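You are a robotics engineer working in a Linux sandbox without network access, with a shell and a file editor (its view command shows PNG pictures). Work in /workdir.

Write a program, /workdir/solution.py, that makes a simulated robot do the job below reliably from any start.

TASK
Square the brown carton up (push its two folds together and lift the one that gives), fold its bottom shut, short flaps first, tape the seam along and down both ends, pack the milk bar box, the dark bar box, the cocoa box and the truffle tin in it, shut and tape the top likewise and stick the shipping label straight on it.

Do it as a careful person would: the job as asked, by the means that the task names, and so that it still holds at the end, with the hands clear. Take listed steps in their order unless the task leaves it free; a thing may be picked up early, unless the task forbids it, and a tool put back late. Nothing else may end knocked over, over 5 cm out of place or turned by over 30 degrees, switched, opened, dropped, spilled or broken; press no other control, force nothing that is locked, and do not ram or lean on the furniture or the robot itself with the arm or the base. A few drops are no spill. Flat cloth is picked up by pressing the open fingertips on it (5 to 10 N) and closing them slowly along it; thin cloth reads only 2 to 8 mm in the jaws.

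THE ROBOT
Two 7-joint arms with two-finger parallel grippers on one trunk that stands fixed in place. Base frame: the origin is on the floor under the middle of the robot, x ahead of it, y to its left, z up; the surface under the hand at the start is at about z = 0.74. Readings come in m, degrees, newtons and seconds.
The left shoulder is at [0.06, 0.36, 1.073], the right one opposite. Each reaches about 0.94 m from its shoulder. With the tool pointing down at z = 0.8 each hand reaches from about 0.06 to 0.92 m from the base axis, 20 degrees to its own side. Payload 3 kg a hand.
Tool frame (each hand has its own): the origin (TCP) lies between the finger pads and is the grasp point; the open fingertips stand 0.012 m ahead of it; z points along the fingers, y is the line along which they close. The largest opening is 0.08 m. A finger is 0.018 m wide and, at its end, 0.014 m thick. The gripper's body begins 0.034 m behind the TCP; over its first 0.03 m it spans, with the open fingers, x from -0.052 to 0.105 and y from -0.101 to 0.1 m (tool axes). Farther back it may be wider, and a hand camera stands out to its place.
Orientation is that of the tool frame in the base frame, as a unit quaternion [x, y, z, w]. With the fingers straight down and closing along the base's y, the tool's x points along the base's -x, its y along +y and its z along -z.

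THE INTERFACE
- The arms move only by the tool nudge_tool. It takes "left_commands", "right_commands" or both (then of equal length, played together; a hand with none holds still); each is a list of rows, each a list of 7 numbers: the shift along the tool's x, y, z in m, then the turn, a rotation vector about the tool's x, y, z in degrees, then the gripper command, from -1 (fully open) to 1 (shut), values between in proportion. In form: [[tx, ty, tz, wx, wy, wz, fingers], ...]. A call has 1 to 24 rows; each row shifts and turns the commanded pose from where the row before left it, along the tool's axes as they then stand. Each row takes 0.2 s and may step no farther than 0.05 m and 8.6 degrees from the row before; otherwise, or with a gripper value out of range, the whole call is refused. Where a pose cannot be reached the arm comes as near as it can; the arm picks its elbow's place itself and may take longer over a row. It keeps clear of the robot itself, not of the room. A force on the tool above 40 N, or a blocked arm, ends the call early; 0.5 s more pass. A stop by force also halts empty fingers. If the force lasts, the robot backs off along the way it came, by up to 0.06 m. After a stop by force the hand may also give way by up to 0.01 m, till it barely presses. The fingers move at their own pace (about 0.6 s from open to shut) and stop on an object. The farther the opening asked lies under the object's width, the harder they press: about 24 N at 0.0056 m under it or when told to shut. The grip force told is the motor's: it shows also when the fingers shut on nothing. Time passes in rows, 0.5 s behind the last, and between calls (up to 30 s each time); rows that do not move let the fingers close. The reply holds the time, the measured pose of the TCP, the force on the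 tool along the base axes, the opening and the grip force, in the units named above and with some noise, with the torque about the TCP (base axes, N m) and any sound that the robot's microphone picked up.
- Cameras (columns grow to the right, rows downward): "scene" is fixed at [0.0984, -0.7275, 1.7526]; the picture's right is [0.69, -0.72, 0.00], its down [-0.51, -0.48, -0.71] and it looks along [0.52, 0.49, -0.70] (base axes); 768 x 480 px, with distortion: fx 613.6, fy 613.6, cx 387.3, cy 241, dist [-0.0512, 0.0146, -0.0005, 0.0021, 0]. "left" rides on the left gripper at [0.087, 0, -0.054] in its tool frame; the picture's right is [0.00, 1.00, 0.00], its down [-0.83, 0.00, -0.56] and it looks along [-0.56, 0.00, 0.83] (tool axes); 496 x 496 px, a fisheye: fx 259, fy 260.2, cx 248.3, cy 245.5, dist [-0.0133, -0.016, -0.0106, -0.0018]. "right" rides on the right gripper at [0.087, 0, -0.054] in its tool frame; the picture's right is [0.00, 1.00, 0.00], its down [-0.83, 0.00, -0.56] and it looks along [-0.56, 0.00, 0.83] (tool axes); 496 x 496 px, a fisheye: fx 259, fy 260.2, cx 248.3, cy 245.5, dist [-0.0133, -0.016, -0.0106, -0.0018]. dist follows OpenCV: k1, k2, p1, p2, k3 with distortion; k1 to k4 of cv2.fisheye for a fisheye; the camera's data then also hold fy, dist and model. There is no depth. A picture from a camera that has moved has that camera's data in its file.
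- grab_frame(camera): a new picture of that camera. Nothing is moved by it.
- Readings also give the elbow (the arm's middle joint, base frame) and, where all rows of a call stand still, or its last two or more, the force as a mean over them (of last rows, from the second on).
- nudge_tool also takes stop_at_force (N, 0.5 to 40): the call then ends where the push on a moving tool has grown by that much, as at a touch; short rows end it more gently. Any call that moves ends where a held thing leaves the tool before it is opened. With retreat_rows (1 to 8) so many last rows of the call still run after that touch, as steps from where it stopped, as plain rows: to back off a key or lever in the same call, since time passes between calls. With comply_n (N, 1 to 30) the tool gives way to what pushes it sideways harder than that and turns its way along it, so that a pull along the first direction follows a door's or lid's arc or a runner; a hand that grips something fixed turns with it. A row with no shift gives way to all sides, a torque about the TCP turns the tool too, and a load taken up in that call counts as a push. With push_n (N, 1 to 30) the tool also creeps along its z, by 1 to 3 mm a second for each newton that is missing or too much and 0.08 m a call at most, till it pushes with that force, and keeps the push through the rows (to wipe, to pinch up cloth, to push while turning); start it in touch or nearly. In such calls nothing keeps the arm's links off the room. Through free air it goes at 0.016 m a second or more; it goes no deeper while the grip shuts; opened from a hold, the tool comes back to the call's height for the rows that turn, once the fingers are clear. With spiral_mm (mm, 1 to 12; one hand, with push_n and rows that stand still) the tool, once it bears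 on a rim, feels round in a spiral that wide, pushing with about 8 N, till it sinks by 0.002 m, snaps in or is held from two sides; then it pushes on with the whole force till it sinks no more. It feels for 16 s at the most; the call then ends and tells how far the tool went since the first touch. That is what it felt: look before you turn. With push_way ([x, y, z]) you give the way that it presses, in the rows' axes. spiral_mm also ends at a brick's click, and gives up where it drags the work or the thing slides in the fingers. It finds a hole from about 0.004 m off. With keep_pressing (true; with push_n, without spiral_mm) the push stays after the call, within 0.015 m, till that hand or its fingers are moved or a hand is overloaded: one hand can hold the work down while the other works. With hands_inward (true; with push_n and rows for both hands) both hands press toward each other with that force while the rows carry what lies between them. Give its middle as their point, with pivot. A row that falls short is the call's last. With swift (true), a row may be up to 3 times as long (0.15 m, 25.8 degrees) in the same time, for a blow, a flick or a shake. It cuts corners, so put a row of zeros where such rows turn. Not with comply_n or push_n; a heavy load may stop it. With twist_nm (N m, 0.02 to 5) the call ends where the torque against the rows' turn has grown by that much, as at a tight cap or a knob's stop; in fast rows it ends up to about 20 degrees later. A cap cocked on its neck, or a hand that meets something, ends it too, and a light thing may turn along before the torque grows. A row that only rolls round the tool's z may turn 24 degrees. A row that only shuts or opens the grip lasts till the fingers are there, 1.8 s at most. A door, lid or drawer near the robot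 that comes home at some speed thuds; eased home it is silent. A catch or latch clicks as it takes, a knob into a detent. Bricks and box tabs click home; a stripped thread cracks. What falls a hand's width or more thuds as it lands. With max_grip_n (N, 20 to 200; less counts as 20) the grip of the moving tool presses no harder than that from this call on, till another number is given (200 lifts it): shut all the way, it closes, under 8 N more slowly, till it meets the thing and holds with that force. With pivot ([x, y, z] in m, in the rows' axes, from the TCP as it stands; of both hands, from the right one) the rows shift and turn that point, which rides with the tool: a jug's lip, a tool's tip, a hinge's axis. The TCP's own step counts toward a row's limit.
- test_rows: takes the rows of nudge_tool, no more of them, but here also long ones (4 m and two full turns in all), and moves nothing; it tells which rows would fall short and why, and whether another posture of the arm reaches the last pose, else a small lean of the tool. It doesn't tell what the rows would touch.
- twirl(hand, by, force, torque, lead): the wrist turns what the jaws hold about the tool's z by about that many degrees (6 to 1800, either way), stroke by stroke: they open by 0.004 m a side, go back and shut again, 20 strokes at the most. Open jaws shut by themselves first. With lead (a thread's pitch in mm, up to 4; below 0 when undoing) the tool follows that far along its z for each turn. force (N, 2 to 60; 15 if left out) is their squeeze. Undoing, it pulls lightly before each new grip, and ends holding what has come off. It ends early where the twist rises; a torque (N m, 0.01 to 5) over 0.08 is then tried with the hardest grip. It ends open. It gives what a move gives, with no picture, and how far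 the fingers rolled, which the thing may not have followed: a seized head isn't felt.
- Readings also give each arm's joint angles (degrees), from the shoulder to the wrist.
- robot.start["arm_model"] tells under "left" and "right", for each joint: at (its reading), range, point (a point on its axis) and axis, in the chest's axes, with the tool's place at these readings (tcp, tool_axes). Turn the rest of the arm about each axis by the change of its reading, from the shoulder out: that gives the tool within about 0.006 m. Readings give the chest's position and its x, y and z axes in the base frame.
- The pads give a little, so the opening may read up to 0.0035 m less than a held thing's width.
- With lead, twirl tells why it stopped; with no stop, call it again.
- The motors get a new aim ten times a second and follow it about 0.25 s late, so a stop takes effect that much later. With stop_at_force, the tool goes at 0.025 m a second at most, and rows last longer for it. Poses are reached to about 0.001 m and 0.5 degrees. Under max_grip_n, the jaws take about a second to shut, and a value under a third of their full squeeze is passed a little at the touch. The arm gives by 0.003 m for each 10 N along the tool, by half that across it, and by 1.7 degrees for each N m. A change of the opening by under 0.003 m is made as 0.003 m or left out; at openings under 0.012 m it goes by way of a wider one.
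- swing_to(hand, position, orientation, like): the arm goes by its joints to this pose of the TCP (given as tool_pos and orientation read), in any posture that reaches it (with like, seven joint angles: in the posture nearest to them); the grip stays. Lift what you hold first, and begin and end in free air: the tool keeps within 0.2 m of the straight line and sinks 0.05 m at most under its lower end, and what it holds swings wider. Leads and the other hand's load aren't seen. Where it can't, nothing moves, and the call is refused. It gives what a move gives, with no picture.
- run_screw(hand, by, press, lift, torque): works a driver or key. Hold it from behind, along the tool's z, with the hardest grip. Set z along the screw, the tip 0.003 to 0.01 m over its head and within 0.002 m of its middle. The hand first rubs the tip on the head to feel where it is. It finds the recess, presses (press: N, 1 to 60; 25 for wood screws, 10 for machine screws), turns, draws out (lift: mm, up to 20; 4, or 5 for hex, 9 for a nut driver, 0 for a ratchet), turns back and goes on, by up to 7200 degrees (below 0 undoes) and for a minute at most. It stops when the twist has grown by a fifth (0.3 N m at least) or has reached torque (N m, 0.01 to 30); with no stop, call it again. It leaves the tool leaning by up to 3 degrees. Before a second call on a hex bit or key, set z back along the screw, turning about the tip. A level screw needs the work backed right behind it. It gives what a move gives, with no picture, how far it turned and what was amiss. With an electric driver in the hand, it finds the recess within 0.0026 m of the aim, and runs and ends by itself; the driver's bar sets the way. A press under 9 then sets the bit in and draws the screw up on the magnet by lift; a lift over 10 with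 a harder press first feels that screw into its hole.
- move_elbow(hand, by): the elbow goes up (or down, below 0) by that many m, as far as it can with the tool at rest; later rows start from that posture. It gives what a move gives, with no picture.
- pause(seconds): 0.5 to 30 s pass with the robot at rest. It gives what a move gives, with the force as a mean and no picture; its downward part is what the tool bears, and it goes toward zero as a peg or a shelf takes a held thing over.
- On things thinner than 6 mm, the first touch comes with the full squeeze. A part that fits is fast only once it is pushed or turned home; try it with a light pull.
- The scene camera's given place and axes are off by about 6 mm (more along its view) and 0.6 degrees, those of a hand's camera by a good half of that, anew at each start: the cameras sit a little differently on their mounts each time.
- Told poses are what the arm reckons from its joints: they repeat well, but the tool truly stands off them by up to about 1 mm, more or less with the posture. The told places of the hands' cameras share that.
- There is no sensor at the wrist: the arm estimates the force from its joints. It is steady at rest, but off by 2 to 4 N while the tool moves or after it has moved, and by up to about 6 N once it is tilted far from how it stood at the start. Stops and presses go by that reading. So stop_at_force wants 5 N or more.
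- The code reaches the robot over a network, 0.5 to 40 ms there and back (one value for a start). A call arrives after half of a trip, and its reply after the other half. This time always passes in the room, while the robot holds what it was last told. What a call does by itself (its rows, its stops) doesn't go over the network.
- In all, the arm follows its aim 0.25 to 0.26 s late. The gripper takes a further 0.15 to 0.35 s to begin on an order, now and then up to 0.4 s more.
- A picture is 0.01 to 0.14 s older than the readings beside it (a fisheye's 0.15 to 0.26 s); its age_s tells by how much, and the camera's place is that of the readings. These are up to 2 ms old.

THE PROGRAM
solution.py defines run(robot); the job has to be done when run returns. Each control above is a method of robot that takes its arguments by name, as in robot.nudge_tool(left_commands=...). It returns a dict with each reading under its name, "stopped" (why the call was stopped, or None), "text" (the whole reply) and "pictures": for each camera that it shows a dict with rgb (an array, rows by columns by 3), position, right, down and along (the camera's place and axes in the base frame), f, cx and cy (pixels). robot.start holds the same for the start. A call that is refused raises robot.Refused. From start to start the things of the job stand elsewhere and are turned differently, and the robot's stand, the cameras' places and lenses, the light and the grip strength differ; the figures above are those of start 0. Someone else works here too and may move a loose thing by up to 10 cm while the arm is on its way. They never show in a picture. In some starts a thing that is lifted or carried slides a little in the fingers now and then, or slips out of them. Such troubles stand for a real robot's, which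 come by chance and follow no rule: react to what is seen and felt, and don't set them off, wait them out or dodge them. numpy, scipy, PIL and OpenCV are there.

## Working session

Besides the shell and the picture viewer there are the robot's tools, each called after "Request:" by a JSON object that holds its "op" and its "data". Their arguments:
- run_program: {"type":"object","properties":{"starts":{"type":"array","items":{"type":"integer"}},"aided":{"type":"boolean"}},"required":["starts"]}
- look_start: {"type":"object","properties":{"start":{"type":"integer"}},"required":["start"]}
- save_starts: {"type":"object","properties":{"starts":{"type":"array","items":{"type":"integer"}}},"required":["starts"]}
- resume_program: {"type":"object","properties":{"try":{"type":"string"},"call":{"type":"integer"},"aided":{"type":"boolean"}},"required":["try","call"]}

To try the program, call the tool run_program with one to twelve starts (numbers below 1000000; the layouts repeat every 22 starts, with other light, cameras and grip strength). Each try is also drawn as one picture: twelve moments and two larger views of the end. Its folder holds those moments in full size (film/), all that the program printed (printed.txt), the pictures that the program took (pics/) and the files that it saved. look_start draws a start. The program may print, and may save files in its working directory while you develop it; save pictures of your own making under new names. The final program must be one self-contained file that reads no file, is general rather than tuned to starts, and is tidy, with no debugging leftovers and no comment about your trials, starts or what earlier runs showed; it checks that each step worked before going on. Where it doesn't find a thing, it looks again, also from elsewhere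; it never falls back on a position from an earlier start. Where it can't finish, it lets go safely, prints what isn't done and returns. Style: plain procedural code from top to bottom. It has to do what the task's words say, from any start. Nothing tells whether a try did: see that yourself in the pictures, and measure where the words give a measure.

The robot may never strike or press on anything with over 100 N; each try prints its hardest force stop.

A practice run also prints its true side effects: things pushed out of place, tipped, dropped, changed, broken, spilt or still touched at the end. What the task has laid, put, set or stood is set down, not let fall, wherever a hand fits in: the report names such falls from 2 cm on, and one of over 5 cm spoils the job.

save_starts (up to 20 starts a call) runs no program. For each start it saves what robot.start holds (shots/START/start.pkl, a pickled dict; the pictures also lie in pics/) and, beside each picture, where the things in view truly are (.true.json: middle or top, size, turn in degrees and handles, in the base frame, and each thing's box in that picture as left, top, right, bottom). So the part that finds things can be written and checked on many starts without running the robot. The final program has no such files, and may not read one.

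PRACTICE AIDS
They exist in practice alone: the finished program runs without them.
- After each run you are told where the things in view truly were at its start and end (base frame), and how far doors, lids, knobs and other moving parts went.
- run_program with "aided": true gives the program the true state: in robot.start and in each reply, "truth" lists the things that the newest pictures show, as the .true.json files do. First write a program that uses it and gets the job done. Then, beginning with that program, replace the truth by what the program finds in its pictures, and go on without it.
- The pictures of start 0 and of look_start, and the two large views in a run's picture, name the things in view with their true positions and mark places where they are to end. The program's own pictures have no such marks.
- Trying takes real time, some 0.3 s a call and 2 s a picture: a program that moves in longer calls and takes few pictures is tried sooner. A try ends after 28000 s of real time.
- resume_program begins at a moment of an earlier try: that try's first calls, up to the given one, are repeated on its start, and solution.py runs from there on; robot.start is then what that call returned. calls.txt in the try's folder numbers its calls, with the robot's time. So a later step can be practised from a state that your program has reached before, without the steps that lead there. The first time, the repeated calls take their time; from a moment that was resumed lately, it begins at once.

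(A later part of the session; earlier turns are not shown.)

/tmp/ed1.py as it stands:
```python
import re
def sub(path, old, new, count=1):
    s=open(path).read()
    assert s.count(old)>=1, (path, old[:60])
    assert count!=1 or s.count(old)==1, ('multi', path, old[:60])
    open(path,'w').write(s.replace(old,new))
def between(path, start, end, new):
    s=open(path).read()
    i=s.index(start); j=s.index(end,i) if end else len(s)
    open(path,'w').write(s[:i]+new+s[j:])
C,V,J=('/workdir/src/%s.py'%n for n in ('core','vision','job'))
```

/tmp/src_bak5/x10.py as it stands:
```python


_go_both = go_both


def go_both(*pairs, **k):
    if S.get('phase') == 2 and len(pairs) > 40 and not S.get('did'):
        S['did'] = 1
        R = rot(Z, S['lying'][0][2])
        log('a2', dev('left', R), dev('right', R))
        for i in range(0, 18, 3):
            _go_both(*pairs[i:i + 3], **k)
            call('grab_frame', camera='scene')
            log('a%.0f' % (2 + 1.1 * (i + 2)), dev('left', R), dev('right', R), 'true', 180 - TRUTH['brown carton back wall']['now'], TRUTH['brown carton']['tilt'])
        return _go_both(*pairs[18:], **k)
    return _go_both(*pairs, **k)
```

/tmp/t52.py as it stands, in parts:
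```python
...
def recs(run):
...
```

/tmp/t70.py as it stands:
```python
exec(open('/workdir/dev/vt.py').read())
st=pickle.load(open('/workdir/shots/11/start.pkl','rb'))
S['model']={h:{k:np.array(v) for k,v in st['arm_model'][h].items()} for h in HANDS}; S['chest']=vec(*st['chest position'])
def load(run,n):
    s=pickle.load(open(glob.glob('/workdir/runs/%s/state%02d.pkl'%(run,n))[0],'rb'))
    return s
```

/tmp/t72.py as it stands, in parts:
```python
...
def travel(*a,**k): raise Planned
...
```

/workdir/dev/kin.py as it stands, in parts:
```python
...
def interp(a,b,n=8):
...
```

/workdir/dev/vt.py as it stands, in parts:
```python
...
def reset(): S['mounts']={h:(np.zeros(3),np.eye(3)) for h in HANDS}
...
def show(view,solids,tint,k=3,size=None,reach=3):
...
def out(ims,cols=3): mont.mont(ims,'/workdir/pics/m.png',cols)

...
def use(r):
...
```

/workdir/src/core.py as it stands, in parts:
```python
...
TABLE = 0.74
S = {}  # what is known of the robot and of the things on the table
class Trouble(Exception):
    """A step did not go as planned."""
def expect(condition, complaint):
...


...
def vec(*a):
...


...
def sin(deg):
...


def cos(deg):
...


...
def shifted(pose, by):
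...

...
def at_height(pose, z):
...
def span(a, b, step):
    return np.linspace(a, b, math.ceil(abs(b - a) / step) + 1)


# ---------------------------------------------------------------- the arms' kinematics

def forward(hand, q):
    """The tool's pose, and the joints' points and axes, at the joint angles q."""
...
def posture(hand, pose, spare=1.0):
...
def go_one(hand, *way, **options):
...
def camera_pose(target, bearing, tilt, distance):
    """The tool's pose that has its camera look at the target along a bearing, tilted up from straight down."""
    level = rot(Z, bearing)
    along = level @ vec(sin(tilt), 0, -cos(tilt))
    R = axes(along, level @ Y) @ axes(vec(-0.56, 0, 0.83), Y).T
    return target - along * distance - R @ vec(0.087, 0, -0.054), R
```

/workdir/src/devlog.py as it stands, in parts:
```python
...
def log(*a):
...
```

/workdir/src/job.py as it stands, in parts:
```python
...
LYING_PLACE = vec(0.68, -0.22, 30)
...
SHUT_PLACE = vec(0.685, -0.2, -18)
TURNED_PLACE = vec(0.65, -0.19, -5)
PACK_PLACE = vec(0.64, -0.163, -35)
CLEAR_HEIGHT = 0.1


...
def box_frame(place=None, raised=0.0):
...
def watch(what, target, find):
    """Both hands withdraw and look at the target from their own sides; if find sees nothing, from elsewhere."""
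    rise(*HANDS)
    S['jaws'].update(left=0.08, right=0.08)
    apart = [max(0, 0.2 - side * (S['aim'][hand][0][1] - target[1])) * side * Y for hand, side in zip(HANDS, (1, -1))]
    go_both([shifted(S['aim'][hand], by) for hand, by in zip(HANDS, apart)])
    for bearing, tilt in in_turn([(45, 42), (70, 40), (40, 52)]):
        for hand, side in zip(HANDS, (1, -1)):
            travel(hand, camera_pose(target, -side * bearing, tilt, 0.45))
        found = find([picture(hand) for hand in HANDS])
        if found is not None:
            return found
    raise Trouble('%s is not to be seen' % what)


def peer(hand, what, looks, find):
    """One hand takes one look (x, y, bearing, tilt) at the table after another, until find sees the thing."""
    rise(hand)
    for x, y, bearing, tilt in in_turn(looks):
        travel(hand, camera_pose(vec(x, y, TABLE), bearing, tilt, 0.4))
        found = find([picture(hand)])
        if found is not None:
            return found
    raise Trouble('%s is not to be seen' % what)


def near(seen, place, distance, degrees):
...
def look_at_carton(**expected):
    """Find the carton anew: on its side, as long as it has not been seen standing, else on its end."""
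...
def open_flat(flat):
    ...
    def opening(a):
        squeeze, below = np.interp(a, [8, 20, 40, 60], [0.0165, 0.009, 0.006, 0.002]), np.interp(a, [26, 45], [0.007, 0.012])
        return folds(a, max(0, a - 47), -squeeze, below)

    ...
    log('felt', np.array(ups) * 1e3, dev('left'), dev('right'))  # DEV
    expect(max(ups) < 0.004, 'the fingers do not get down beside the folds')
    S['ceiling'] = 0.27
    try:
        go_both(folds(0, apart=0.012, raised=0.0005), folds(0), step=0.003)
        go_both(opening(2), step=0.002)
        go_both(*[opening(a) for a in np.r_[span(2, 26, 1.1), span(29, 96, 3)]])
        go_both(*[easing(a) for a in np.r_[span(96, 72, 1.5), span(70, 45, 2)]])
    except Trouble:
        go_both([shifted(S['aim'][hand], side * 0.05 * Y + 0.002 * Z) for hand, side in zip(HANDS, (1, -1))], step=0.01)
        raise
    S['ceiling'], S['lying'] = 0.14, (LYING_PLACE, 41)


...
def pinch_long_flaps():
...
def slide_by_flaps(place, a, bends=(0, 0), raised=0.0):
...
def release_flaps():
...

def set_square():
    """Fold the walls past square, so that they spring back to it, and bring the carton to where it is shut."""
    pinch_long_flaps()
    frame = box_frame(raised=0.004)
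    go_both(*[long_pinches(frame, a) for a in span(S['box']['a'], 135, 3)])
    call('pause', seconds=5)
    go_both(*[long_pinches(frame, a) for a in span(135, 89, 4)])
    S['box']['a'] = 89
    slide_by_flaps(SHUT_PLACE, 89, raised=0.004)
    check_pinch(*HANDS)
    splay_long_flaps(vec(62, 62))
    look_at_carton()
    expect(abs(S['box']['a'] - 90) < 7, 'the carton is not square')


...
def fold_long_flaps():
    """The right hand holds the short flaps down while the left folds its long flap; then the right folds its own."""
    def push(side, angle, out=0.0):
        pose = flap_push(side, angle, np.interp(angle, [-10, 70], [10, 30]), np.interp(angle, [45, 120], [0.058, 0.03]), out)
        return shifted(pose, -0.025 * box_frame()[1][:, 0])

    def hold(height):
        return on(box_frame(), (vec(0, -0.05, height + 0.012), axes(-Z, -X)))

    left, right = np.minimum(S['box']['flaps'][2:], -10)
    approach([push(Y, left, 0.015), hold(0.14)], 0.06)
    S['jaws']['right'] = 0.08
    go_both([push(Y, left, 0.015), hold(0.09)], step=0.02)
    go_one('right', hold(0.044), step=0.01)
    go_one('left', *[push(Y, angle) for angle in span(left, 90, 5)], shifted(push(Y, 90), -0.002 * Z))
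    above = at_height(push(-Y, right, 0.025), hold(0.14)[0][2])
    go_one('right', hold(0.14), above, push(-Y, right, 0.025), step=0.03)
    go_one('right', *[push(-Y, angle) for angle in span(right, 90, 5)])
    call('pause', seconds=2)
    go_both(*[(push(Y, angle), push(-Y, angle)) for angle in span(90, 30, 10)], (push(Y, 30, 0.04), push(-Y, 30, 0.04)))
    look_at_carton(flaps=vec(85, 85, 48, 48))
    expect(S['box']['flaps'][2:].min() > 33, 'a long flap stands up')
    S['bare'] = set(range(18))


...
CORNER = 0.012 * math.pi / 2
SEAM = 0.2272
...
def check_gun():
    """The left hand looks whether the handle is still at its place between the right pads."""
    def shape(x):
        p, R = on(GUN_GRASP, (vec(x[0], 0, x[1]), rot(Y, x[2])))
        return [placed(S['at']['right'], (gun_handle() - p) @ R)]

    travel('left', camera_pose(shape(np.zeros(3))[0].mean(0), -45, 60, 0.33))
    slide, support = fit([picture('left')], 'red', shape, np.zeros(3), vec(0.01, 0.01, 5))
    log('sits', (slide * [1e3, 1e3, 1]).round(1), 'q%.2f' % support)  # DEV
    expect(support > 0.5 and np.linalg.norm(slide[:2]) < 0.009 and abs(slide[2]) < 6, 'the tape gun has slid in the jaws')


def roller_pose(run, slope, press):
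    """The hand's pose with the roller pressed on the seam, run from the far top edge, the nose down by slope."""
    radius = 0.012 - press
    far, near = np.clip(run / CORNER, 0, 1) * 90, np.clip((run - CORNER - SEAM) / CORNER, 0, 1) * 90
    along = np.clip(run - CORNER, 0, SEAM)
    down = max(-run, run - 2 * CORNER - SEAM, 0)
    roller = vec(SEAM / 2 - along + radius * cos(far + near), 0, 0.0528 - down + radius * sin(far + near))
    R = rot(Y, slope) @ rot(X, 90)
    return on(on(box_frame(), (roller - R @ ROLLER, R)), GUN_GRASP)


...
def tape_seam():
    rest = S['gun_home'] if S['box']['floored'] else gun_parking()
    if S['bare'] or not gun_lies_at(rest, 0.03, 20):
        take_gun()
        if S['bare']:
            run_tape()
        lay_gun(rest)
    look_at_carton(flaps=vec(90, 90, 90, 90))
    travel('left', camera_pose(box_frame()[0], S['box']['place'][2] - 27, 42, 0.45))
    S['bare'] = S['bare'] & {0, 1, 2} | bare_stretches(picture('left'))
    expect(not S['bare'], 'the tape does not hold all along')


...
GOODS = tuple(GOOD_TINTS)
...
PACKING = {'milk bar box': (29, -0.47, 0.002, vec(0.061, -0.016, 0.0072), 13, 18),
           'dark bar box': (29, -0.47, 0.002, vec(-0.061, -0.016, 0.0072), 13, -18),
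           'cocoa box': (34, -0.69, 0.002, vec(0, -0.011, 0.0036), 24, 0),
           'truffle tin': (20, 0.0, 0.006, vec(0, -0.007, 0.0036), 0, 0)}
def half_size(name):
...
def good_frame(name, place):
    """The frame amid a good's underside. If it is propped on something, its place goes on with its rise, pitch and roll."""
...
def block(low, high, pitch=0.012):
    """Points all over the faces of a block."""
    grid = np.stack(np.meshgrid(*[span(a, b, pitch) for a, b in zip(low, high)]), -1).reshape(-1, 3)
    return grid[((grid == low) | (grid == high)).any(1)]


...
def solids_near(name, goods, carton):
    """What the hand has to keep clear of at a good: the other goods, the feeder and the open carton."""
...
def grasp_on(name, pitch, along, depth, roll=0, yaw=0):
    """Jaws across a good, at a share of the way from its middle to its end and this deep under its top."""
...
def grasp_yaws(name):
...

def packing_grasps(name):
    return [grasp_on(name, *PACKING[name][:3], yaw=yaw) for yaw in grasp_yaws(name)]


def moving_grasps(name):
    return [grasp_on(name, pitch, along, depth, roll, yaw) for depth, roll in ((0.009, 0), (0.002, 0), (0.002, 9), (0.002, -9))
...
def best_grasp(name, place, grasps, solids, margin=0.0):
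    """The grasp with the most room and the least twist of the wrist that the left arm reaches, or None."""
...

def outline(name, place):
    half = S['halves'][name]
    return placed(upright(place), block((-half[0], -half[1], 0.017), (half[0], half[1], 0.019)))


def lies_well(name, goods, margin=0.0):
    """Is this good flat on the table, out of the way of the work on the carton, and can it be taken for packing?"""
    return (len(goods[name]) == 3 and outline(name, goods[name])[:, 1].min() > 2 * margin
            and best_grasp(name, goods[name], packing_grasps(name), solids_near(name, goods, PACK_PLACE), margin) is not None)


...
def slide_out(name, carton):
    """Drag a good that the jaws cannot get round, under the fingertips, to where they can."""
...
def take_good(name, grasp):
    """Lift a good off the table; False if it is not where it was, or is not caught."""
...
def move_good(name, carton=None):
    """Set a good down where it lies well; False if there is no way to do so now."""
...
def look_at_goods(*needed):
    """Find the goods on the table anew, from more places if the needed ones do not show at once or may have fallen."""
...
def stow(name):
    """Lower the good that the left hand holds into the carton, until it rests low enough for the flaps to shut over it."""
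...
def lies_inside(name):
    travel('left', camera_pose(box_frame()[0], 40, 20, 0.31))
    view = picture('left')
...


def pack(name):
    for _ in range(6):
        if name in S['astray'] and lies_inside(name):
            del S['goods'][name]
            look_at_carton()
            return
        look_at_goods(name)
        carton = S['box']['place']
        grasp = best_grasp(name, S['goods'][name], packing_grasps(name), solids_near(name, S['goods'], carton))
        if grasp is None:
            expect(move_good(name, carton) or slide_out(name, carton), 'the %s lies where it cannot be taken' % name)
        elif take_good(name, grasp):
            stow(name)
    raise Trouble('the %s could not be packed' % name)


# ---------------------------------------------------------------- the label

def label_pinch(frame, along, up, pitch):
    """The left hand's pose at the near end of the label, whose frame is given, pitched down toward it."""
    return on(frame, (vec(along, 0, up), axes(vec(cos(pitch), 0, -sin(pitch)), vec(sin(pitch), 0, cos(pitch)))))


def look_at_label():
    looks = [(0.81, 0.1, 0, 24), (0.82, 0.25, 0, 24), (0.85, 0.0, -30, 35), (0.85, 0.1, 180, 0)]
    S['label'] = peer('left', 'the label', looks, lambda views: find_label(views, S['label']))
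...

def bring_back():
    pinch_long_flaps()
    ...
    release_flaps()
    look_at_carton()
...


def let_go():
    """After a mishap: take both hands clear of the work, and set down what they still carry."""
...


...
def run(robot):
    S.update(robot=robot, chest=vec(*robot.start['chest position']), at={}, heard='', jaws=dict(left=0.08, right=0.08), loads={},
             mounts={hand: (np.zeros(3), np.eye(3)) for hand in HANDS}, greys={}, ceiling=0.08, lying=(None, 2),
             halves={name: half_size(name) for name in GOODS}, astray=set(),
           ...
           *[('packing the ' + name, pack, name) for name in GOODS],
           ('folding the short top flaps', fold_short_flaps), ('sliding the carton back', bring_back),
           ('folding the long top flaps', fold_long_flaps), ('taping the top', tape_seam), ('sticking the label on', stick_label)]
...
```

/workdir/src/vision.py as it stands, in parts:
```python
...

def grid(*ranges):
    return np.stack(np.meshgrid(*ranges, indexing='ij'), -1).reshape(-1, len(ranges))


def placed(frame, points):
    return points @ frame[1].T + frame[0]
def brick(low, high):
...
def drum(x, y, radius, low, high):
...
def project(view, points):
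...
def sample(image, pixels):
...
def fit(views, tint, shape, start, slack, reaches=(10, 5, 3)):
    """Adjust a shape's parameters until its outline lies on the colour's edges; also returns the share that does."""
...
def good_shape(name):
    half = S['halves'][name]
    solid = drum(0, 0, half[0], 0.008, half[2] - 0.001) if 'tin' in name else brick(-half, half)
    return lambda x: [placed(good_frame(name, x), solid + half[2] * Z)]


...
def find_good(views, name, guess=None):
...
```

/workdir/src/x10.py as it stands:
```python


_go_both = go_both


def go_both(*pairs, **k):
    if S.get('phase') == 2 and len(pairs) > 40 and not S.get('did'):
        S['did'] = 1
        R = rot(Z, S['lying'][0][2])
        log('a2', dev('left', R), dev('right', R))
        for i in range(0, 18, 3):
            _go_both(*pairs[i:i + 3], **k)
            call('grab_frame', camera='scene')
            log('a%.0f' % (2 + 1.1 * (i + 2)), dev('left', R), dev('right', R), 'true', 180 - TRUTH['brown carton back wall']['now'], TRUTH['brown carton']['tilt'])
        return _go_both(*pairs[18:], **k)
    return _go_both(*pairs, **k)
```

```bash
cd /workdir; cat > /tmp/e80.py <<'E'
exec(open('/tmp/ed1.py').read())
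sub(C,'''    return target - along * distance - R @ vec(0.087, 0, -0.054), R
''','''    return target - along * distance - R @ vec(0.087, 0, -0.054), R


def aim_camera(hand, target, bearing, tilt, distance):
    """Have a hand's camera look at the target from this direction, or from the nearest one that the arm reaches."""
    for swing, lean in sorted(grid(range(-45, 46, 15), (0, -8, 8)), key=np.linalg.norm):
        pose = camera_pose(target, bearing + swing, tilt + lean, distance)
        if posture(hand, pose, 0.4) is not None:
            break
    if swing or lean: log('other look', hand, target, bearing, tilt, swing, lean)  # DEV
    travel(hand, pose)
''')
sub(V,'''def grid(*ranges):
    return np.stack(np.meshgrid(*ranges, indexing='ij'), -1).reshape(-1, len(ranges))


''','')
sub(C,'''    return np.linspace(a, b, math.ceil(abs(b - a) / step) + 1)
''','''    return np.linspace(a, b, math.ceil(abs(b - a) / step) + 1)


def grid(*ranges):
    return np.stack(np.meshgrid(*ranges, indexing='ij'), -1).reshape(-1, len(ranges))
''')
sub(J,"travel(hand, camera_pose(target, -side * bearing, tilt, 0.45))","aim_camera(hand, target, -side * bearing, tilt, 0.45)")
sub(J,"travel(hand, camera_pose(vec(x, y, TABLE), bearing, tilt, 0.4))","aim_camera(hand, vec(x, y, TABLE), bearing, tilt, 0.4)")
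sub(J,"travel('left', camera_pose(shape(np.zeros(3))[0].mean(0), -45, 60, 0.33))","aim_camera('left', shape(np.zeros(3))[0].mean(0), -45, 60, 0.33)")
sub(J,"travel('left', camera_pose(box_frame()[0], S['box']['place'][2] - 27, 42, 0.45))","aim_camera('left', box_frame()[0], S['box']['place'][2] - 27, 42, 0.45)")
sub(J,"travel('left', camera_pose(box_frame()[0], 40, 20, 0.31))","aim_camera('left', box_frame()[0], 40, 20, 0.31)")
sub(J,"PACK_PLACE = vec(0.64, -0.163, -35)\nCLEAR_HEIGHT = 0.1\n","PACK_PLACE = vec(0.64, -0.163, -35)\nASIDE_PLACE = vec(0.65, -0.27, -35)\n")
between(J,"def bring_back():","def let_go():","")
sub(J,"('sliding the carton back', bring_back)","('sliding the carton back', slide_carton, SHUT_PLACE)")
sub(J,'''def set_square():''','''def slide_carton(place):
    pinch_long_flaps()
    slide_by_flaps(place, S['box']['a'], -S['box']['flaps'][2:])
    release_flaps()
    look_at_carton()
    expect(near(S['box']['place'], place, 0.015, 6), 'the carton has not come along')


def set_square():''')
between(J,"def pack(name):","# ---------------------------------------------------------------- the label",'''def pack(name):
    """Put a good into the carton; where the hand cannot get at it for that, move it first, or the carton."""
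    for _ in range(9):
        if name in S['astray'] and lies_inside(name):
            del S['goods'][name]
            look_at_carton()
            return
        look_at_goods(name)
        carton = S['box']['place']
        in_place = near(carton, PACK_PLACE, 0.017, 7)
        grasp = best_grasp(name, S['goods'][name], packing_grasps(name), solids_near(name, S['goods'], carton if in_place else PACK_PLACE))
        if grasp is not None:
            if not in_place:
                slide_carton(PACK_PLACE)
            elif take_good(name, grasp):
                stow(name)
        elif not move_good(name, carton):
            if not near(carton, ASIDE_PLACE, 0.017, 7):
                slide_carton(ASIDE_PLACE)
            else:
                expect(slide_out(name, carton), 'the %s lies where it cannot be taken' % name)
    raise Trouble('the %s could not be packed' % name)


''')
sub(J,"np.interp(a, [8, 20, 40, 60], [0.0165, 0.009, 0.006, 0.002])","np.interp(a, [8, 20, 40, 60], [S['squeeze'], 0.009, 0.006, 0.002])")
sub(J,'''    except Trouble:
        go_both([shifted(S['aim'][hand], side * 0.05''','''    except Trouble:
        S['squeeze'] -= 0.001
        go_both([shifted(S['aim'][hand], side * 0.05''')
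sub(J,'''    S['ceiling'], S['lying'] = 0.14, (LYING_PLACE, 41)
''','''    S['squeeze'] = min(S['squeeze'] + 0.001, 0.0175)  # in case that no fold gave
    S['ceiling'], S['lying'] = 0.14, (LYING_PLACE, 41)
''')
sub(J,"greys={}, ceiling=0.08,","greys={}, ceiling=0.08, squeeze=0.0155,")
sub(J,'''    above = at_height(push(-Y, right, 0.025), hold(0.14)[0][2])
    go_one('right', hold(0.14), above, push(-Y, right, 0.025), step=0.03)
''','''    outside = push(-Y, right, 0.025)
    go_one('right', hold(0.14), at_height(outside, hold(0.14)[0][2]), outside, step=0.03)
''')
sub(J,'''    grid = np.stack(np.meshgrid(*[span(a, b, pitch) for a, b in zip(low, high)]), -1).reshape(-1, 3)
    return grid[((grid == low) | (grid == high)).any(1)]
''','''    points = grid(*[span(a, b, pitch) for a, b in zip(low, high)])
    return points[((points == low) | (points == high)).any(1)]
''')
sub(J,'''    far, near = np.clip(run / CORNER, 0, 1) * 90, np.clip((run - CORNER - SEAM) / CORNER, 0, 1) * 90
''','''    turned = 90 * (np.clip(run / CORNER, 0, 1) + np.clip((run - CORNER - SEAM) / CORNER, 0, 1))
''')
sub(J,"radius * cos(far + near), 0, 0.0528 - down + radius * sin(far + near))","radius * cos(turned), 0, 0.0528 - down + radius * sin(turned))")
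E
python3 /tmp/e80.py; grep -n CLEAR_HEIGHT src/*.py; cat src/x7.py; cat src/mk.py; python3 src/mk.py vision; python3 src/dry.py 11 | tail -5
```

```text
_call = call
DICE = {}


def call(name, **a):
    if 'rng' not in DICE:
        DICE['rng'] = np.random.default_rng(int(abs(S['at']['left'][0].sum() + S['at']['right'][0][2]) * 1e5) + SEED)
        DICE['left'] = {}
    for hand in HANDS:
        key = hand + '_commands'
        if name == 'nudge_tool' and hand in S['loads'] and key in a and S.get('phase') in DROPS:
            ph = S['phase']
            if DICE.get('load') is not S['loads'][hand]:
                DICE['load'] = S['loads'][hand]
                n = DICE['left'].setdefault(ph, DROPS[ph][0])
                DICE['rows'] = int(DICE['rng'].integers(*DROPS[ph][1:])) if n > 0 and __import__('sys')._getframe(3).f_code.co_name != 'right_gun' else 10 ** 6
            if len(a[key]) >= DICE['rows'] and 'stop_at_force' not in a:
                n = max(1, DICE['rows']); DICE['rows'] = 10 ** 6; DICE['left'][ph] -= 1
                a = {k: v[:n] for k, v in a.items()}
                gap = float(reading(hand, 'finger_gap'))
                a[key][-1][6] = 1 - (gap + 0.012) / 0.04
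                _call(name, **a)
                log('DROP', hand, S['at'][hand][0], S['at'][hand][1][:, 2])
                _call(name, **{key: [[0, 0, 0, 0, 0, 0, a[key][-1][6]]] * 3 + [[0, 0, 0, 0, 0, 0, 1]] * 4})
                S['aim'] = dict(S['at'])
                raise Trouble('dropped on purpose')
            DICE['rows'] -= len(a[key])
    return _call(name, **a)


SEED = 0
DROPS = {1: (1, 2, 12), 6: (2, 6, 45), 9: (1, 3, 22), 10: (1, 3, 22), 11: (1, 3, 22), 12: (1, 3, 22), 16: (2, 6, 45)}
"""mk.py truth|vision [last] [run step] [extra.py] : build solution.py"""
import sys,glob,pickle
a=sys.argv[1:]
extra=[x for x in a if x.endswith('.py')]; a=[x for x in a if not x.endswith('.py')]
last=int(a[1]) if len(a)>1 else 99
res=b''
if len(a)>3:
    f=glob.glob('/workdir/runs/%s*/**/state%02d.pkl'%(a[2],int(a[3])),recursive=True)[0]; res=open(f,'rb').read()
    print('resume',f.split('/')[3],'call',pickle.loads(res)[1]['S']['calls']-1)
m=pickle.load(open('/workdir/shots/11/start.pkl','rb'))['arm_model']
src=lambda n:open('/workdir/src/'+n).read()
s=src('core.py')+src('devlog.py')+src('vision.py')+src('job.py')+src('devvision.py')+src('devrun.py')+''.join(src(x) for x in extra)+'\nLAST = %d\nRESUME = %r\nMODEL = %r\n'%(last,res,m)
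open('/workdir/solution.py','w').write(s)
compile(s,'s','exec')
move dark bar box [  0.73   0.03 166.  ] -> [  0.767   0.06  166.   ]
awkward []
LIMIT right [-5, -14, 29, 170, 145, 73, -66]
The carton is packed, taped and labelled.
cpu 4.2
```

```bash
cd /workdir; cat > /tmp/e81.py <<'E'
exec(open('/tmp/ed1.py').read())
between(J,"        carton = S['box']['place']\n        in_place","        elif not move_good(name, carton):",'''        carton = S['box']['place']
        grasp = packing_grasp(name, S['goods'], carton)
        if grasp is not None and near(carton, PACK_PLACE, 0.017, 7):
            if take_good(name, grasp):
                stow(name)
        elif packing_grasp(name, S['goods'], PACK_PLACE, 0.004) is not None:
            slide_carton(PACK_PLACE)
''')
sub(J,'''def packing_grasps(name):
    return [grasp_on(name, *PACKING[name][:3], yaw=yaw) for yaw in grasp_yaws(name)]


''','')
sub(J,'''def outline(name, place):''','''def packing_grasp(name, goods, carton, margin=0.0):
    grasps = [grasp_on(name, *PACKING[name][:3], yaw=yaw) for yaw in grasp_yaws(name)]
    return best_grasp(name, goods[name], grasps, solids_near(name, goods, carton), margin)


def outline(name, place):''')
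sub(J,"and best_grasp(name, goods[name], packing_grasps(name), solids_near(name, goods, PACK_PLACE), margin) is not None)","and packing_grasp(name, goods, PACK_PLACE, margin) is not None)")
E
python3 /tmp/e81.py; cat src/x3.py; grep -n packing_grasps src/*.py; sed -n 94,100p runs/094_start54/log.txt | cut -c1-260; python3 src/mk.py vision 13 094_start54 12 x3.py
```

```text
_dev_step = dev_step


def dev_step(i, job):
    r = _dev_step(i, job)
    if r and i == S.get('first'):
        S['aim'] = dict(S['at']); S['jaws'] = {h: round(float(reading(h, 'finger_gap')), 3) for h in HANDS}; S['loads'] = {}
        S['bare'] = set(range(18)); S.setdefault('gun_home', S['gun'][0])
    return r
#475 >> heard: thud
#475 >> stopped in row 6 (left hand): the held thing left the tool; the commanded pose is now the measured one
#475 TROUBLE expect:23 < go:184 < go_one:194 < stow:1733 < pack:1768 < attempt:1889 a move was stopped: stopped in row 6 (left hand): the held thing left the tool; the commanded pose is now the measured one
#475 dp[0. 0. 0.] dr[0. 0. 0.] F[-1 -2 -1] g2.5/0 [ 40  37 -12  80  25  64  71] dp[-0.4 -0.7  0.2] dr[0. 0. 0.] F[ 0 -1  0] g80.0/0 [  0 -24   4 140   8  57 -46]
#476 KB=90 KT=-29 FB=90 FT=-39 LT=-44 LW=88 RB=90 RT=-44 {'brown': ([0.597, -0.234, 0.792], 143.0, 90), 'milk ': ([0.68, -0.219, 0.765], 53.0, 0), 'dark ': ([0.587, -0.148, 0.765], -127.0, 0), 'cocoa': ([0.635, -0.179, 0.762], 53.0, 0), 'truff': ([0.674, 0.005
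#486 box (0.641 -0.171 -37) e(0.4 -0.8 -0.1) q0.92 a93 [-45 -44 -30 -36] true a88 [-44, -44, -29, -39]
#489 inside truffle tin ['0.176', '0.096', '0.183', '0.000'] [0.674, 0.005, 0.758] 0
resume 094_start54 call 461
```

```bash
cd /workdir; cat src/x3.py > src/x10.py; sed -i "s/        S\['bare'\] = set(range(18));/        S['astray'].add('truffle tin'); S['bare'] = set(range(18));/" src/x10.py; python3 src/mk.py vision 14 094_start54 12 x10.py
```

```text
resume 094_start54 call 461
```

Request:
{"op": "resume_program", "data": {"try": "094_start54", "call": 485, "aided": true}}

```text
start 54: the program ran to its end; ended at 1069 s after 183 calls; force stops 0; side effects: none; picture: runs/096_start54/film.png
truly, at the start (base frame, m): brown carton middle [0.674, -0.276, 0.742], turned -73.0 degrees; milk bar box middle [0.638, -0.048, 0.758], turned 84.0 degrees; brown carton inside top [0.631, -0.289, 0.818], turned -73.0 degrees; dark bar box middle [0.624, 0.053, 0.758], turned -14.0 degrees; cocoa box middle [0.665, 0.183, 0.758], turned -142.0 degrees; truffle tin middle [0.873, 0.094, 0.758], turned -27.0 degrees; shipping label middle [0.849, -0.039, 0.815], turned -99.0 degrees; brown carton left bottom flap middle [0.583, -0.267, 0.748], turned to 0.0 degrees (shut 90.0, open 0.0); brown carton front bottom flap middle [0.589, -0.302, 0.742], turned to 0.0 degrees (shut 90.0, open 0.0); brown carton back bottom flap middle [0.633, -0.445, 0.751], turned to 0.0 degrees (shut 90.0, open 0.0); brown carton left wall middle [0.664, -0.242, 0.748], turned to 2.0 degrees (shut 90.0, open 0.0); brown carton right bottom flap middle [0.647, -0.478, 0.744], turned to -0.0 degrees (shut 90.0, open 0.0); brown carton back wall middle [0.718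, -0.419, 0.751], turned to 178.0 degrees (shut 90.0, open 0.0); label feeder middle [0.875, -0.043, 0.777], turned -99.0 degrees; brown carton left top flap middle [0.745, -0.217, 0.748], turned to 0.0 degrees (shut 90.0, open 0.0); brown carton front top flap middle [0.759, -0.25, 0.742], turned to 0.0 degrees (shut 90.0, open 0.0)
truly, at the end (base frame, m): brown carton middle [0.598, -0.226, 0.792], turned 144.0 degrees; milk bar box middle [0.68, -0.209, 0.765], turned 54.0 degrees; dark bar box middle [0.586, -0.14, 0.765], turned -126.0 degrees; truffle tin middle [0.635, -0.17, 0.798], turned 173.0 degrees; shipping label middle [0.849, -0.039, 0.815], turned -99.0 degrees; brown carton front top flap middle [0.584, -0.246, 0.873], turned to -39.4 degrees (shut 90.0, open 0.0); brown carton right top flap middle [0.578, -0.115, 0.856], turned to 64.3 degrees (shut 90.0, open 0.0); brown carton back top flap middle [0.693, -0.082, 0.876], turned to -29.2 degrees (shut 90.0, open 0.0); brown carton right wall middle [0.549, -0.096, 0.792], turned to 87.5 degrees (shut 90.0, open 0.0); brown carton left top flap middle [0.701, -0.208, 0.853], turned to 68.0 degrees (shut 90.0, open 0.0); brown carton back wall middle [0.682, -0.098, 0.792], turned to 92.5 degrees (shut 90.0, open 0.0); brown carton right bottom flap middle [0.581, -0.117, 0.745], turned to 89.7 degrees (shut 90.0, open 0.0); brown carton left wall middle [0.731, -0.227, 0.792], turned to 87.5 degrees (shut 90.0, open 0.0); brown carton back bottom flap middle [0.66, -0.129, 0.742], turned to 90.0 degrees (shut 90.0, open 0.0); brown carton left bottom flap middle [0.699, -0.206, 0.745], turned to 89.7 degrees (shut 90.0, open 0.0)
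truly, parts that move: brown carton left bottom flap turns from 90 (shut) to 0 (open) degrees: 0 at the start, 0 to 123.8 on the way, 89.7 at the end; brown carton front bottom flap turns from 90 (shut) to 0 (open) degrees: 0 at the start, -61.6 to 90.3 on the way, 90 at the end; brown carton back bottom flap turns from 90 (shut) to 0 (open) degrees: 0 at the start, -61.4 to 90.3 on the way, 90 at the end; brown carton left wall turns from 90 (shut) to 0 (open) degrees: 2 at the start, 2 to 134.5 on the way, 87.5 at the end; brown carton right bottom flap turns from 90 (shut) to 0 (open) degrees: -0 at the start, -0 to 129.6 on the way, 89.7 at the end; brown carton back wall turns from 90 (shut) to 0 (open) degrees: 178 at the start, 45.5 to 178 on the way, 92.5 at the end; brown carton left top flap turns from 90 (shut) to 0 (open) degrees: 0 at the start, -89.1 to 131.6 on the way, 68 at the end; brown carton front top flap turns from 90 (shut) to 0 (open) degrees: 0 at the start, -79.7 to 3.6 on the way, -39.4 at the end
pack: the truffle tin could not be packed
The carton is packed, taped and labelled.
```

```bash
cd /workdir; cut -c1-170 runs/096_start54/log.txt | head -70
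```

```text
#461 === step 12 packing the truffle tin t=814
#461 MOVED truffle tin [0.834, 0.128, 0.758] -28.0 [0.674, 0.005, 0.758] 137.0
#464 inside truffle tin ['0.172', '0.100', '0.186', '0.000'] [0.674, 0.005, 0.758] 0
#474 fallen (0, 1, 2) None [ 0.675  0.005 -3.977] q0.87
#474 fallen (0, 1, 2) 0.01 [  0.673  -0.002   1.148  -0.007  19.864 -21.258] q0.78
#474 fallen (0, 1, 2) 0.036 [  0.676  -0.003 -10.241  -0.011   4.22  -22.066] q0.78
#474 move truffle tin [ 0.675  0.005 -3.977] -> None
#479 MOVED brown carton [0.597, -0.234, 0.792] 143.0 [0.608, -0.334, 0.792] 145.0
#479 MOVED milk bar box [0.68, -0.219, 0.765] 53.0 [0.69, -0.316, 0.765] 55.0
#479 MOVED dark bar box [0.587, -0.148, 0.765] -127.0 [0.595, -0.249, 0.765] -125.0
#479 MOVED cocoa box [0.635, -0.179, 0.762] 53.0 [0.644, -0.278, 0.762] 55.0
#490 box (0.649 -0.270 -35) e(-0.0 -1.5 -0.1) q0.88 a93 [-45 -44 -30 -35] true a87 [-44, -44, -29, -38]
#494 move truffle tin [ 0.674  0.005 -3.927] -> [ 0.674  0.06  -3.927]
#498 truff (0.676 0.009 -11) e(1.8 4.0 0.0) q0.65
#498 missed truffle tin dp[-0.6  0.3  0.6] dr[-0.2  0.   0. ] F[-1 -1 -1] g73.0/0
#506 move truffle tin [ 0.674  0.005 -6.531] -> [ 0.674  0.06  -6.531]
#510 missed truffle tin dp[-0.3  0.7  1.1] dr[ 0.3 -0.  -0. ] F[ 0 -1  0] g73.0/0
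#518 move truffle tin [ 0.674  0.005 -5.028] -> [ 0.674  0.06  -5.028]
#522 truff (0.676 0.009 7) e(2.2 4.2 0.0) q0.69
#522 missed truffle tin dp[ 1.1 -0.4  0.2] dr[-0.3 -0.   0.5] F[ 1  0 -2] g73.0/0
#530 move truffle tin [ 0.674  0.005 -4.312] -> [ 0.674  0.06  -4.312]
#534 truff (0.676 0.009 5) e(1.8 3.7 0.0) q0.68
#534 missed truffle tin dp[ 0.1 -0.7 -0.9] dr[ 0.1 -0.2  0.2] F[-1  0 -1] g73.0/0
#542 move truffle tin [ 0.674  0.005 -4.976] -> [ 0.674  0.06  -4.976]
#546 truff (0.676 0.009 60) e(1.8 3.8 0.0) q0.70
#546 missed truffle tin dp[ 0.7 -0.2  0.4] dr[-0.1 -0.1  0.4] F[ 0  0 -2] g73.0/0
#554 move truffle tin [ 0.675  0.005 -3.497] -> [ 0.674  0.06  -3.497]
#558 truff (0.676 0.009 -5) e(1.7 3.8 0.0) q0.68
#579 MOVED brown carton [0.608, -0.334, 0.792] 145.0 [0.598, -0.227, 0.792] 145.0
#579 MOVED milk bar box [0.69, -0.316, 0.765] 55.0 [0.68, -0.209, 0.765] 55.0
#579 MOVED dark bar box [0.595, -0.249, 0.765] -125.0 [0.585, -0.142, 0.765] -125.0
#579 MOVED cocoa box [0.644, -0.278, 0.762] 55.0 [0.634, -0.171, 0.761] 55.0
#590 box (0.640 -0.163 -35) e(0.1 -0.9 -0.0) q0.95 a93 [-45 -44 -29 -33] true a87 [-44, -44, -29, -35]
#607 placed truffle tin 0 0.6 dp[0. 0. 0.] dr[0. 0. 0.] F[ 0 -1 -1] g56.0/34 [0.635, -0.17, 0.798] 0
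#607 held off [ 1.2  0.4 -0.7] tilt 0 true 0
#609 TROUBLE pack:1797 < attempt:1909 the truffle tin could not be packed
#609 dp[-0.  -0.2  0.3] dr[-0.  -0.  -0.2] F[-1  0 -1] g67.0/0 [41 47 -3 62 18 67 86] dp[-0.4  0.2  0.4] dr[ 0.1  0.1 -0.2] F[ 0 -1  0] g80.0/0 [ -1 -24   5 141   9  56 -
#610 KB=90 KT=-29 FB=90 FT=-35 LB=90 LT=-44 LW=87 RB=90 RT=-44 {'brown': ([0.598, -0.227, 0.792], 145.0, 90), 'milk ': ([0.68, -0.209, 0.765], 55.0, 0), 'dark ': ([0.585,
#619 box (0.639 -0.163 -35) e(-0.0 -1.1 -0.0) q0.94 a93 [-45 -44 -30 -32] true a87 [-44, -44, -29, -35]
#622 inside truffle tin ['0.161', '0.093', '0.078', '0.111'] [0.635, -0.17, 0.798] 0
#630 box (0.640 -0.163 -35) e(0.2 -1.2 -0.0) q0.94 a92 [-45 -43 -30 -32] true a87 [-44, -44, -29, -35]
#630 === step 13 folding the short top flaps t=1042
#644 box (0.639 -0.163 -36) e(-0.6 -1.3 -0.2) q0.90 a93 [ 65  65 -31 -36] true a88 [64, 68, -29, -39]
#644 === step 14 sliding the carton back t=1069
```

```bash
cd /workdir; cat > /tmp/e82.py <<'E'
exec(open('/tmp/ed1.py').read())
sub(V,'''    solid = drum(0, 0, half[0], 0.008, half[2] - 0.001) if 'tin' in name else brick(-half, half)
    return lambda x: [placed(good_frame(name, x), solid + half[2] * Z)]
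''','''    solid = drum(0, 0, half[0], 0.008, half[2] - 0.001) if 'tin' in name else brick(-half, half)
    return lambda x: [placed(good_frame(name, np.r_[x[:2], 0, x[3:]] if 'tin' in name else x), solid + half[2] * Z)]
''')
E
python3 /tmp/e82.py; cat > /tmp/t73.py <<'E'
exec(open('/tmp/t70.py').read())
R=recs('096_start54'); print(list(R[0]))
ims=[]
for r in R:
    if r.get('call',r.get('calls')) in (494,498,510,558):
        v=use(r); name='truffle tin'
        x=find_good([v],name,vec(0.674,0.005,0)); print(r.get('call'),x,S['support'])
        ims.append(show(v,good_shape(name)(x if x is not None else vec(0.674,0.005,0)),'red'))
out(ims,4)
E
python3 /tmp/t73.py
```

```text
['position', 'right', 'down', 'along', 'f', 'cx', 'cy', 'fy', 'dist', 'model', 'age_s', 'rgb', 'hand', 'tool', 'jaws', 'truth', 't', 'call', 'phase', 'state']
494 [0.674 0.005 0.   ] 1.0
498 [0.676 0.009 0.   ] 0.5882352941176471
510 [0.676 0.006 0.   ] 0.65625
558 [0.676 0.009 0.   ] 0.6176470588235294
```

View /workdir/pics/m.png

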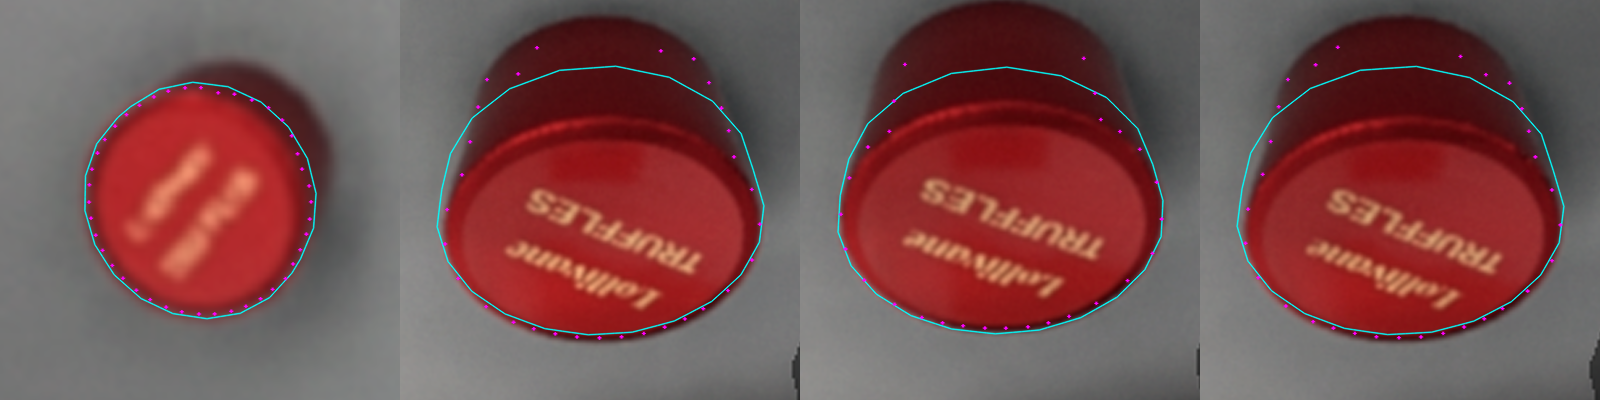

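```bash
cd /workdir; cat > /tmp/t74.py <<'E'
exec(open('/tmp/t70.py').read())
name='truffle tin'; half=half_size(name)
def shape(low):
    solid=drum(0,0,half[0],low,half[2]-0.001)
    return lambda x:[placed(good_frame(name,np.r_[x[:2],0]),solid+half[2]*Z)]
res={}
for run in ['094_start%d'%i for i in range(52,64)]+['096_start54']:
    for r in recs(run):
        if r['hand']!='left' or r['phase'] not in (1,9,12) or name not in r['truth']: continue
        c=vec(*r['truth'][name]['centre'])
        if abs(c[2]-0.758)>0.002: continue
        d=np.linalg.norm(vec(*r['position'])-c)
        v=use(r); S['halves']={n:half_size(n) for n in GOODS}
        px=project(v,c)
        if sample(v['free'],px[None])[0]<0.9 or d>0.48: continue
        for low in (0.008,-0.018):
            x,q=fit([v],'red',shape(low),np.r_[c[:2]+0.002,0],vec(.02,.02,12))
            res.setdefault(('near' if d<0.2 else 'far',low),[]).append((np.linalg.norm(x[:2]-c[:2])*1e3,q))
for k,a in res.items():
    a=np.array(a); print(k,len(a),'err med %.1f p90 %.1f max %.1f'%(np.median(a[:,0]),np.quantile(a[:,0],.9),a[:,0].max()),'q med %.2f p10 %.2f min %.2f'%(np.median(a[:,1]),np.quantile(a[:,1],.1),a[:,1].min()))
E
python3 /tmp/t74.py
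```

```text
('far', 0.008) 116 err med 1.4 p90 3.1 max 32.4 q med 0.94 p10 0.61 min 0.00
('far', -0.018) 116 err med 1.6 p90 2.8 max 3.9 q med 0.96 p10 0.75 min 0.00
('near', 0.008) 31 err med 2.3 p90 4.6 max 19.1 q med 1.00 p10 0.58 min 0.38
('near', -0.018) 31 err med 1.6 p90 3.7 max 7.0 q med 0.93 p10 0.76 min 0.62
```

```bash
cd /workdir; sed -i "s/for run in .*/for run in [d.split('\/')[-1] for d in glob.glob('\/workdir\/runs\/07[48]_*')]:/" /tmp/t74.py; sed -i "s/for low in (0.008,-0.018)/for low in (0.008,-0.018,-0.012)/" /tmp/t74.py; python3 /tmp/t74.py
```

```text
('far', 0.008) 153 err med 1.5 p90 4.0 max 25.3 q med 0.97 p10 0.65 min 0.00
('far', -0.018) 153 err med 1.5 p90 2.7 max 3.3 q med 0.96 p10 0.84 min 0.00
('far', -0.012) 153 err med 1.7 p90 3.2 max 9.9 q med 0.97 p10 0.90 min 0.00
('near', 0.008) 40 err med 2.6 p90 9.2 max 25.0 q med 1.00 p10 0.53 min 0.45
('near', -0.018) 40 err med 2.2 p90 3.6 max 4.9 q med 0.88 p10 0.76 min 0.73
('near', -0.012) 40 err med 2.2 p90 4.3 max 6.0 q med 0.85 p10 0.77 min 0.75
```

```bash
cd /workdir; cat > /tmp/e83.py <<'E'
exec(open('/tmp/ed1.py').read())
sub(V,"drum(0, 0, half[0], 0.008, half[2] - 0.001)","drum(0, 0, half[0], -half[2], half[2] - 0.001)")
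E
python3 /tmp/e83.py; cat > /tmp/t75.py <<'E'
exec(open('/tmp/t70.py').read())
name='truffle tin'
o=[]
for run in [d.split('/')[-1] for d in sorted(glob.glob('/workdir/runs/07[48]_*')+glob.glob('/workdir/runs/094_*'))]:
    R=[r for r in recs(run) if r['hand']=='left']
    views=[use(r) for r in R[:4]]; reset(); S['halves']={n:half_size(n) for n in GOODS}
    c=vec(*R[3]['truth'][name]['centre'])
    x=find_good(views,name); q=S['support']
    r=[r for r in R if r['phase']==1][0]; v=use(r); y=find_good([v],name)
    o.append('%s/%.2f %s/%.2f'%(x is not None and int(np.linalg.norm(x[:2]-c[:2])*1e3),q,y is not None and int(np.linalg.norm(y[:2]-c[:2])*1e3),S['support']))
print(' | '.join(o))
E
python3 /tmp/t75.py
```

```text
3/0.80 0/0.89 | 4/0.91 1/1.00 | 2/0.61 0/0.97 | 3/0.80 0/0.89 | 3/0.77 1/0.96 | 4/0.69 2/0.97 | 5/0.66 1/0.77 | 4/0.78 2/1.00 | 0/0.71 1/0.94 | 2/0.99 1/0.86 | 5/0.75 1/0.97 | 2/0.86 2/0.84 | 3/0.70 0/1.00 | 4/0.89 1/1.00 | 1/0.63 0/0.97 | 3/0.78 0/0.84 | 1/0.95 2/0.77 | 3/0.77 1/1.00 | 4/0.73 2/0.97 | 2/0.92 1/0.97 | 5/0.74 1/0.95 | 5/0.74 2/1.00 | 1/0.91 1/1.00 | 1/0.67 0/1.00 | 5/0.78 2/1.00 | 6/0.70 2/0.96 | 6/0.92 2/1.00 | 2/0.76 1/1.00 | 4/0.76 2/0.97 | 1/0.62 1/0.89 | 2/1.00 3/0.75 | 2/0.75 0/1.00 | 2/0.69 1/0.94 | 1/0.64 0/0.80 | 4/0.66 0/1.00 | 4/0.81 0/0.95
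```

```bash
cd /workdir
python3 src/mk.py vision; python3 src/dry.py 11 | tail -2
```

```text
The carton is packed, taped and labelled.
cpu 4.0
```

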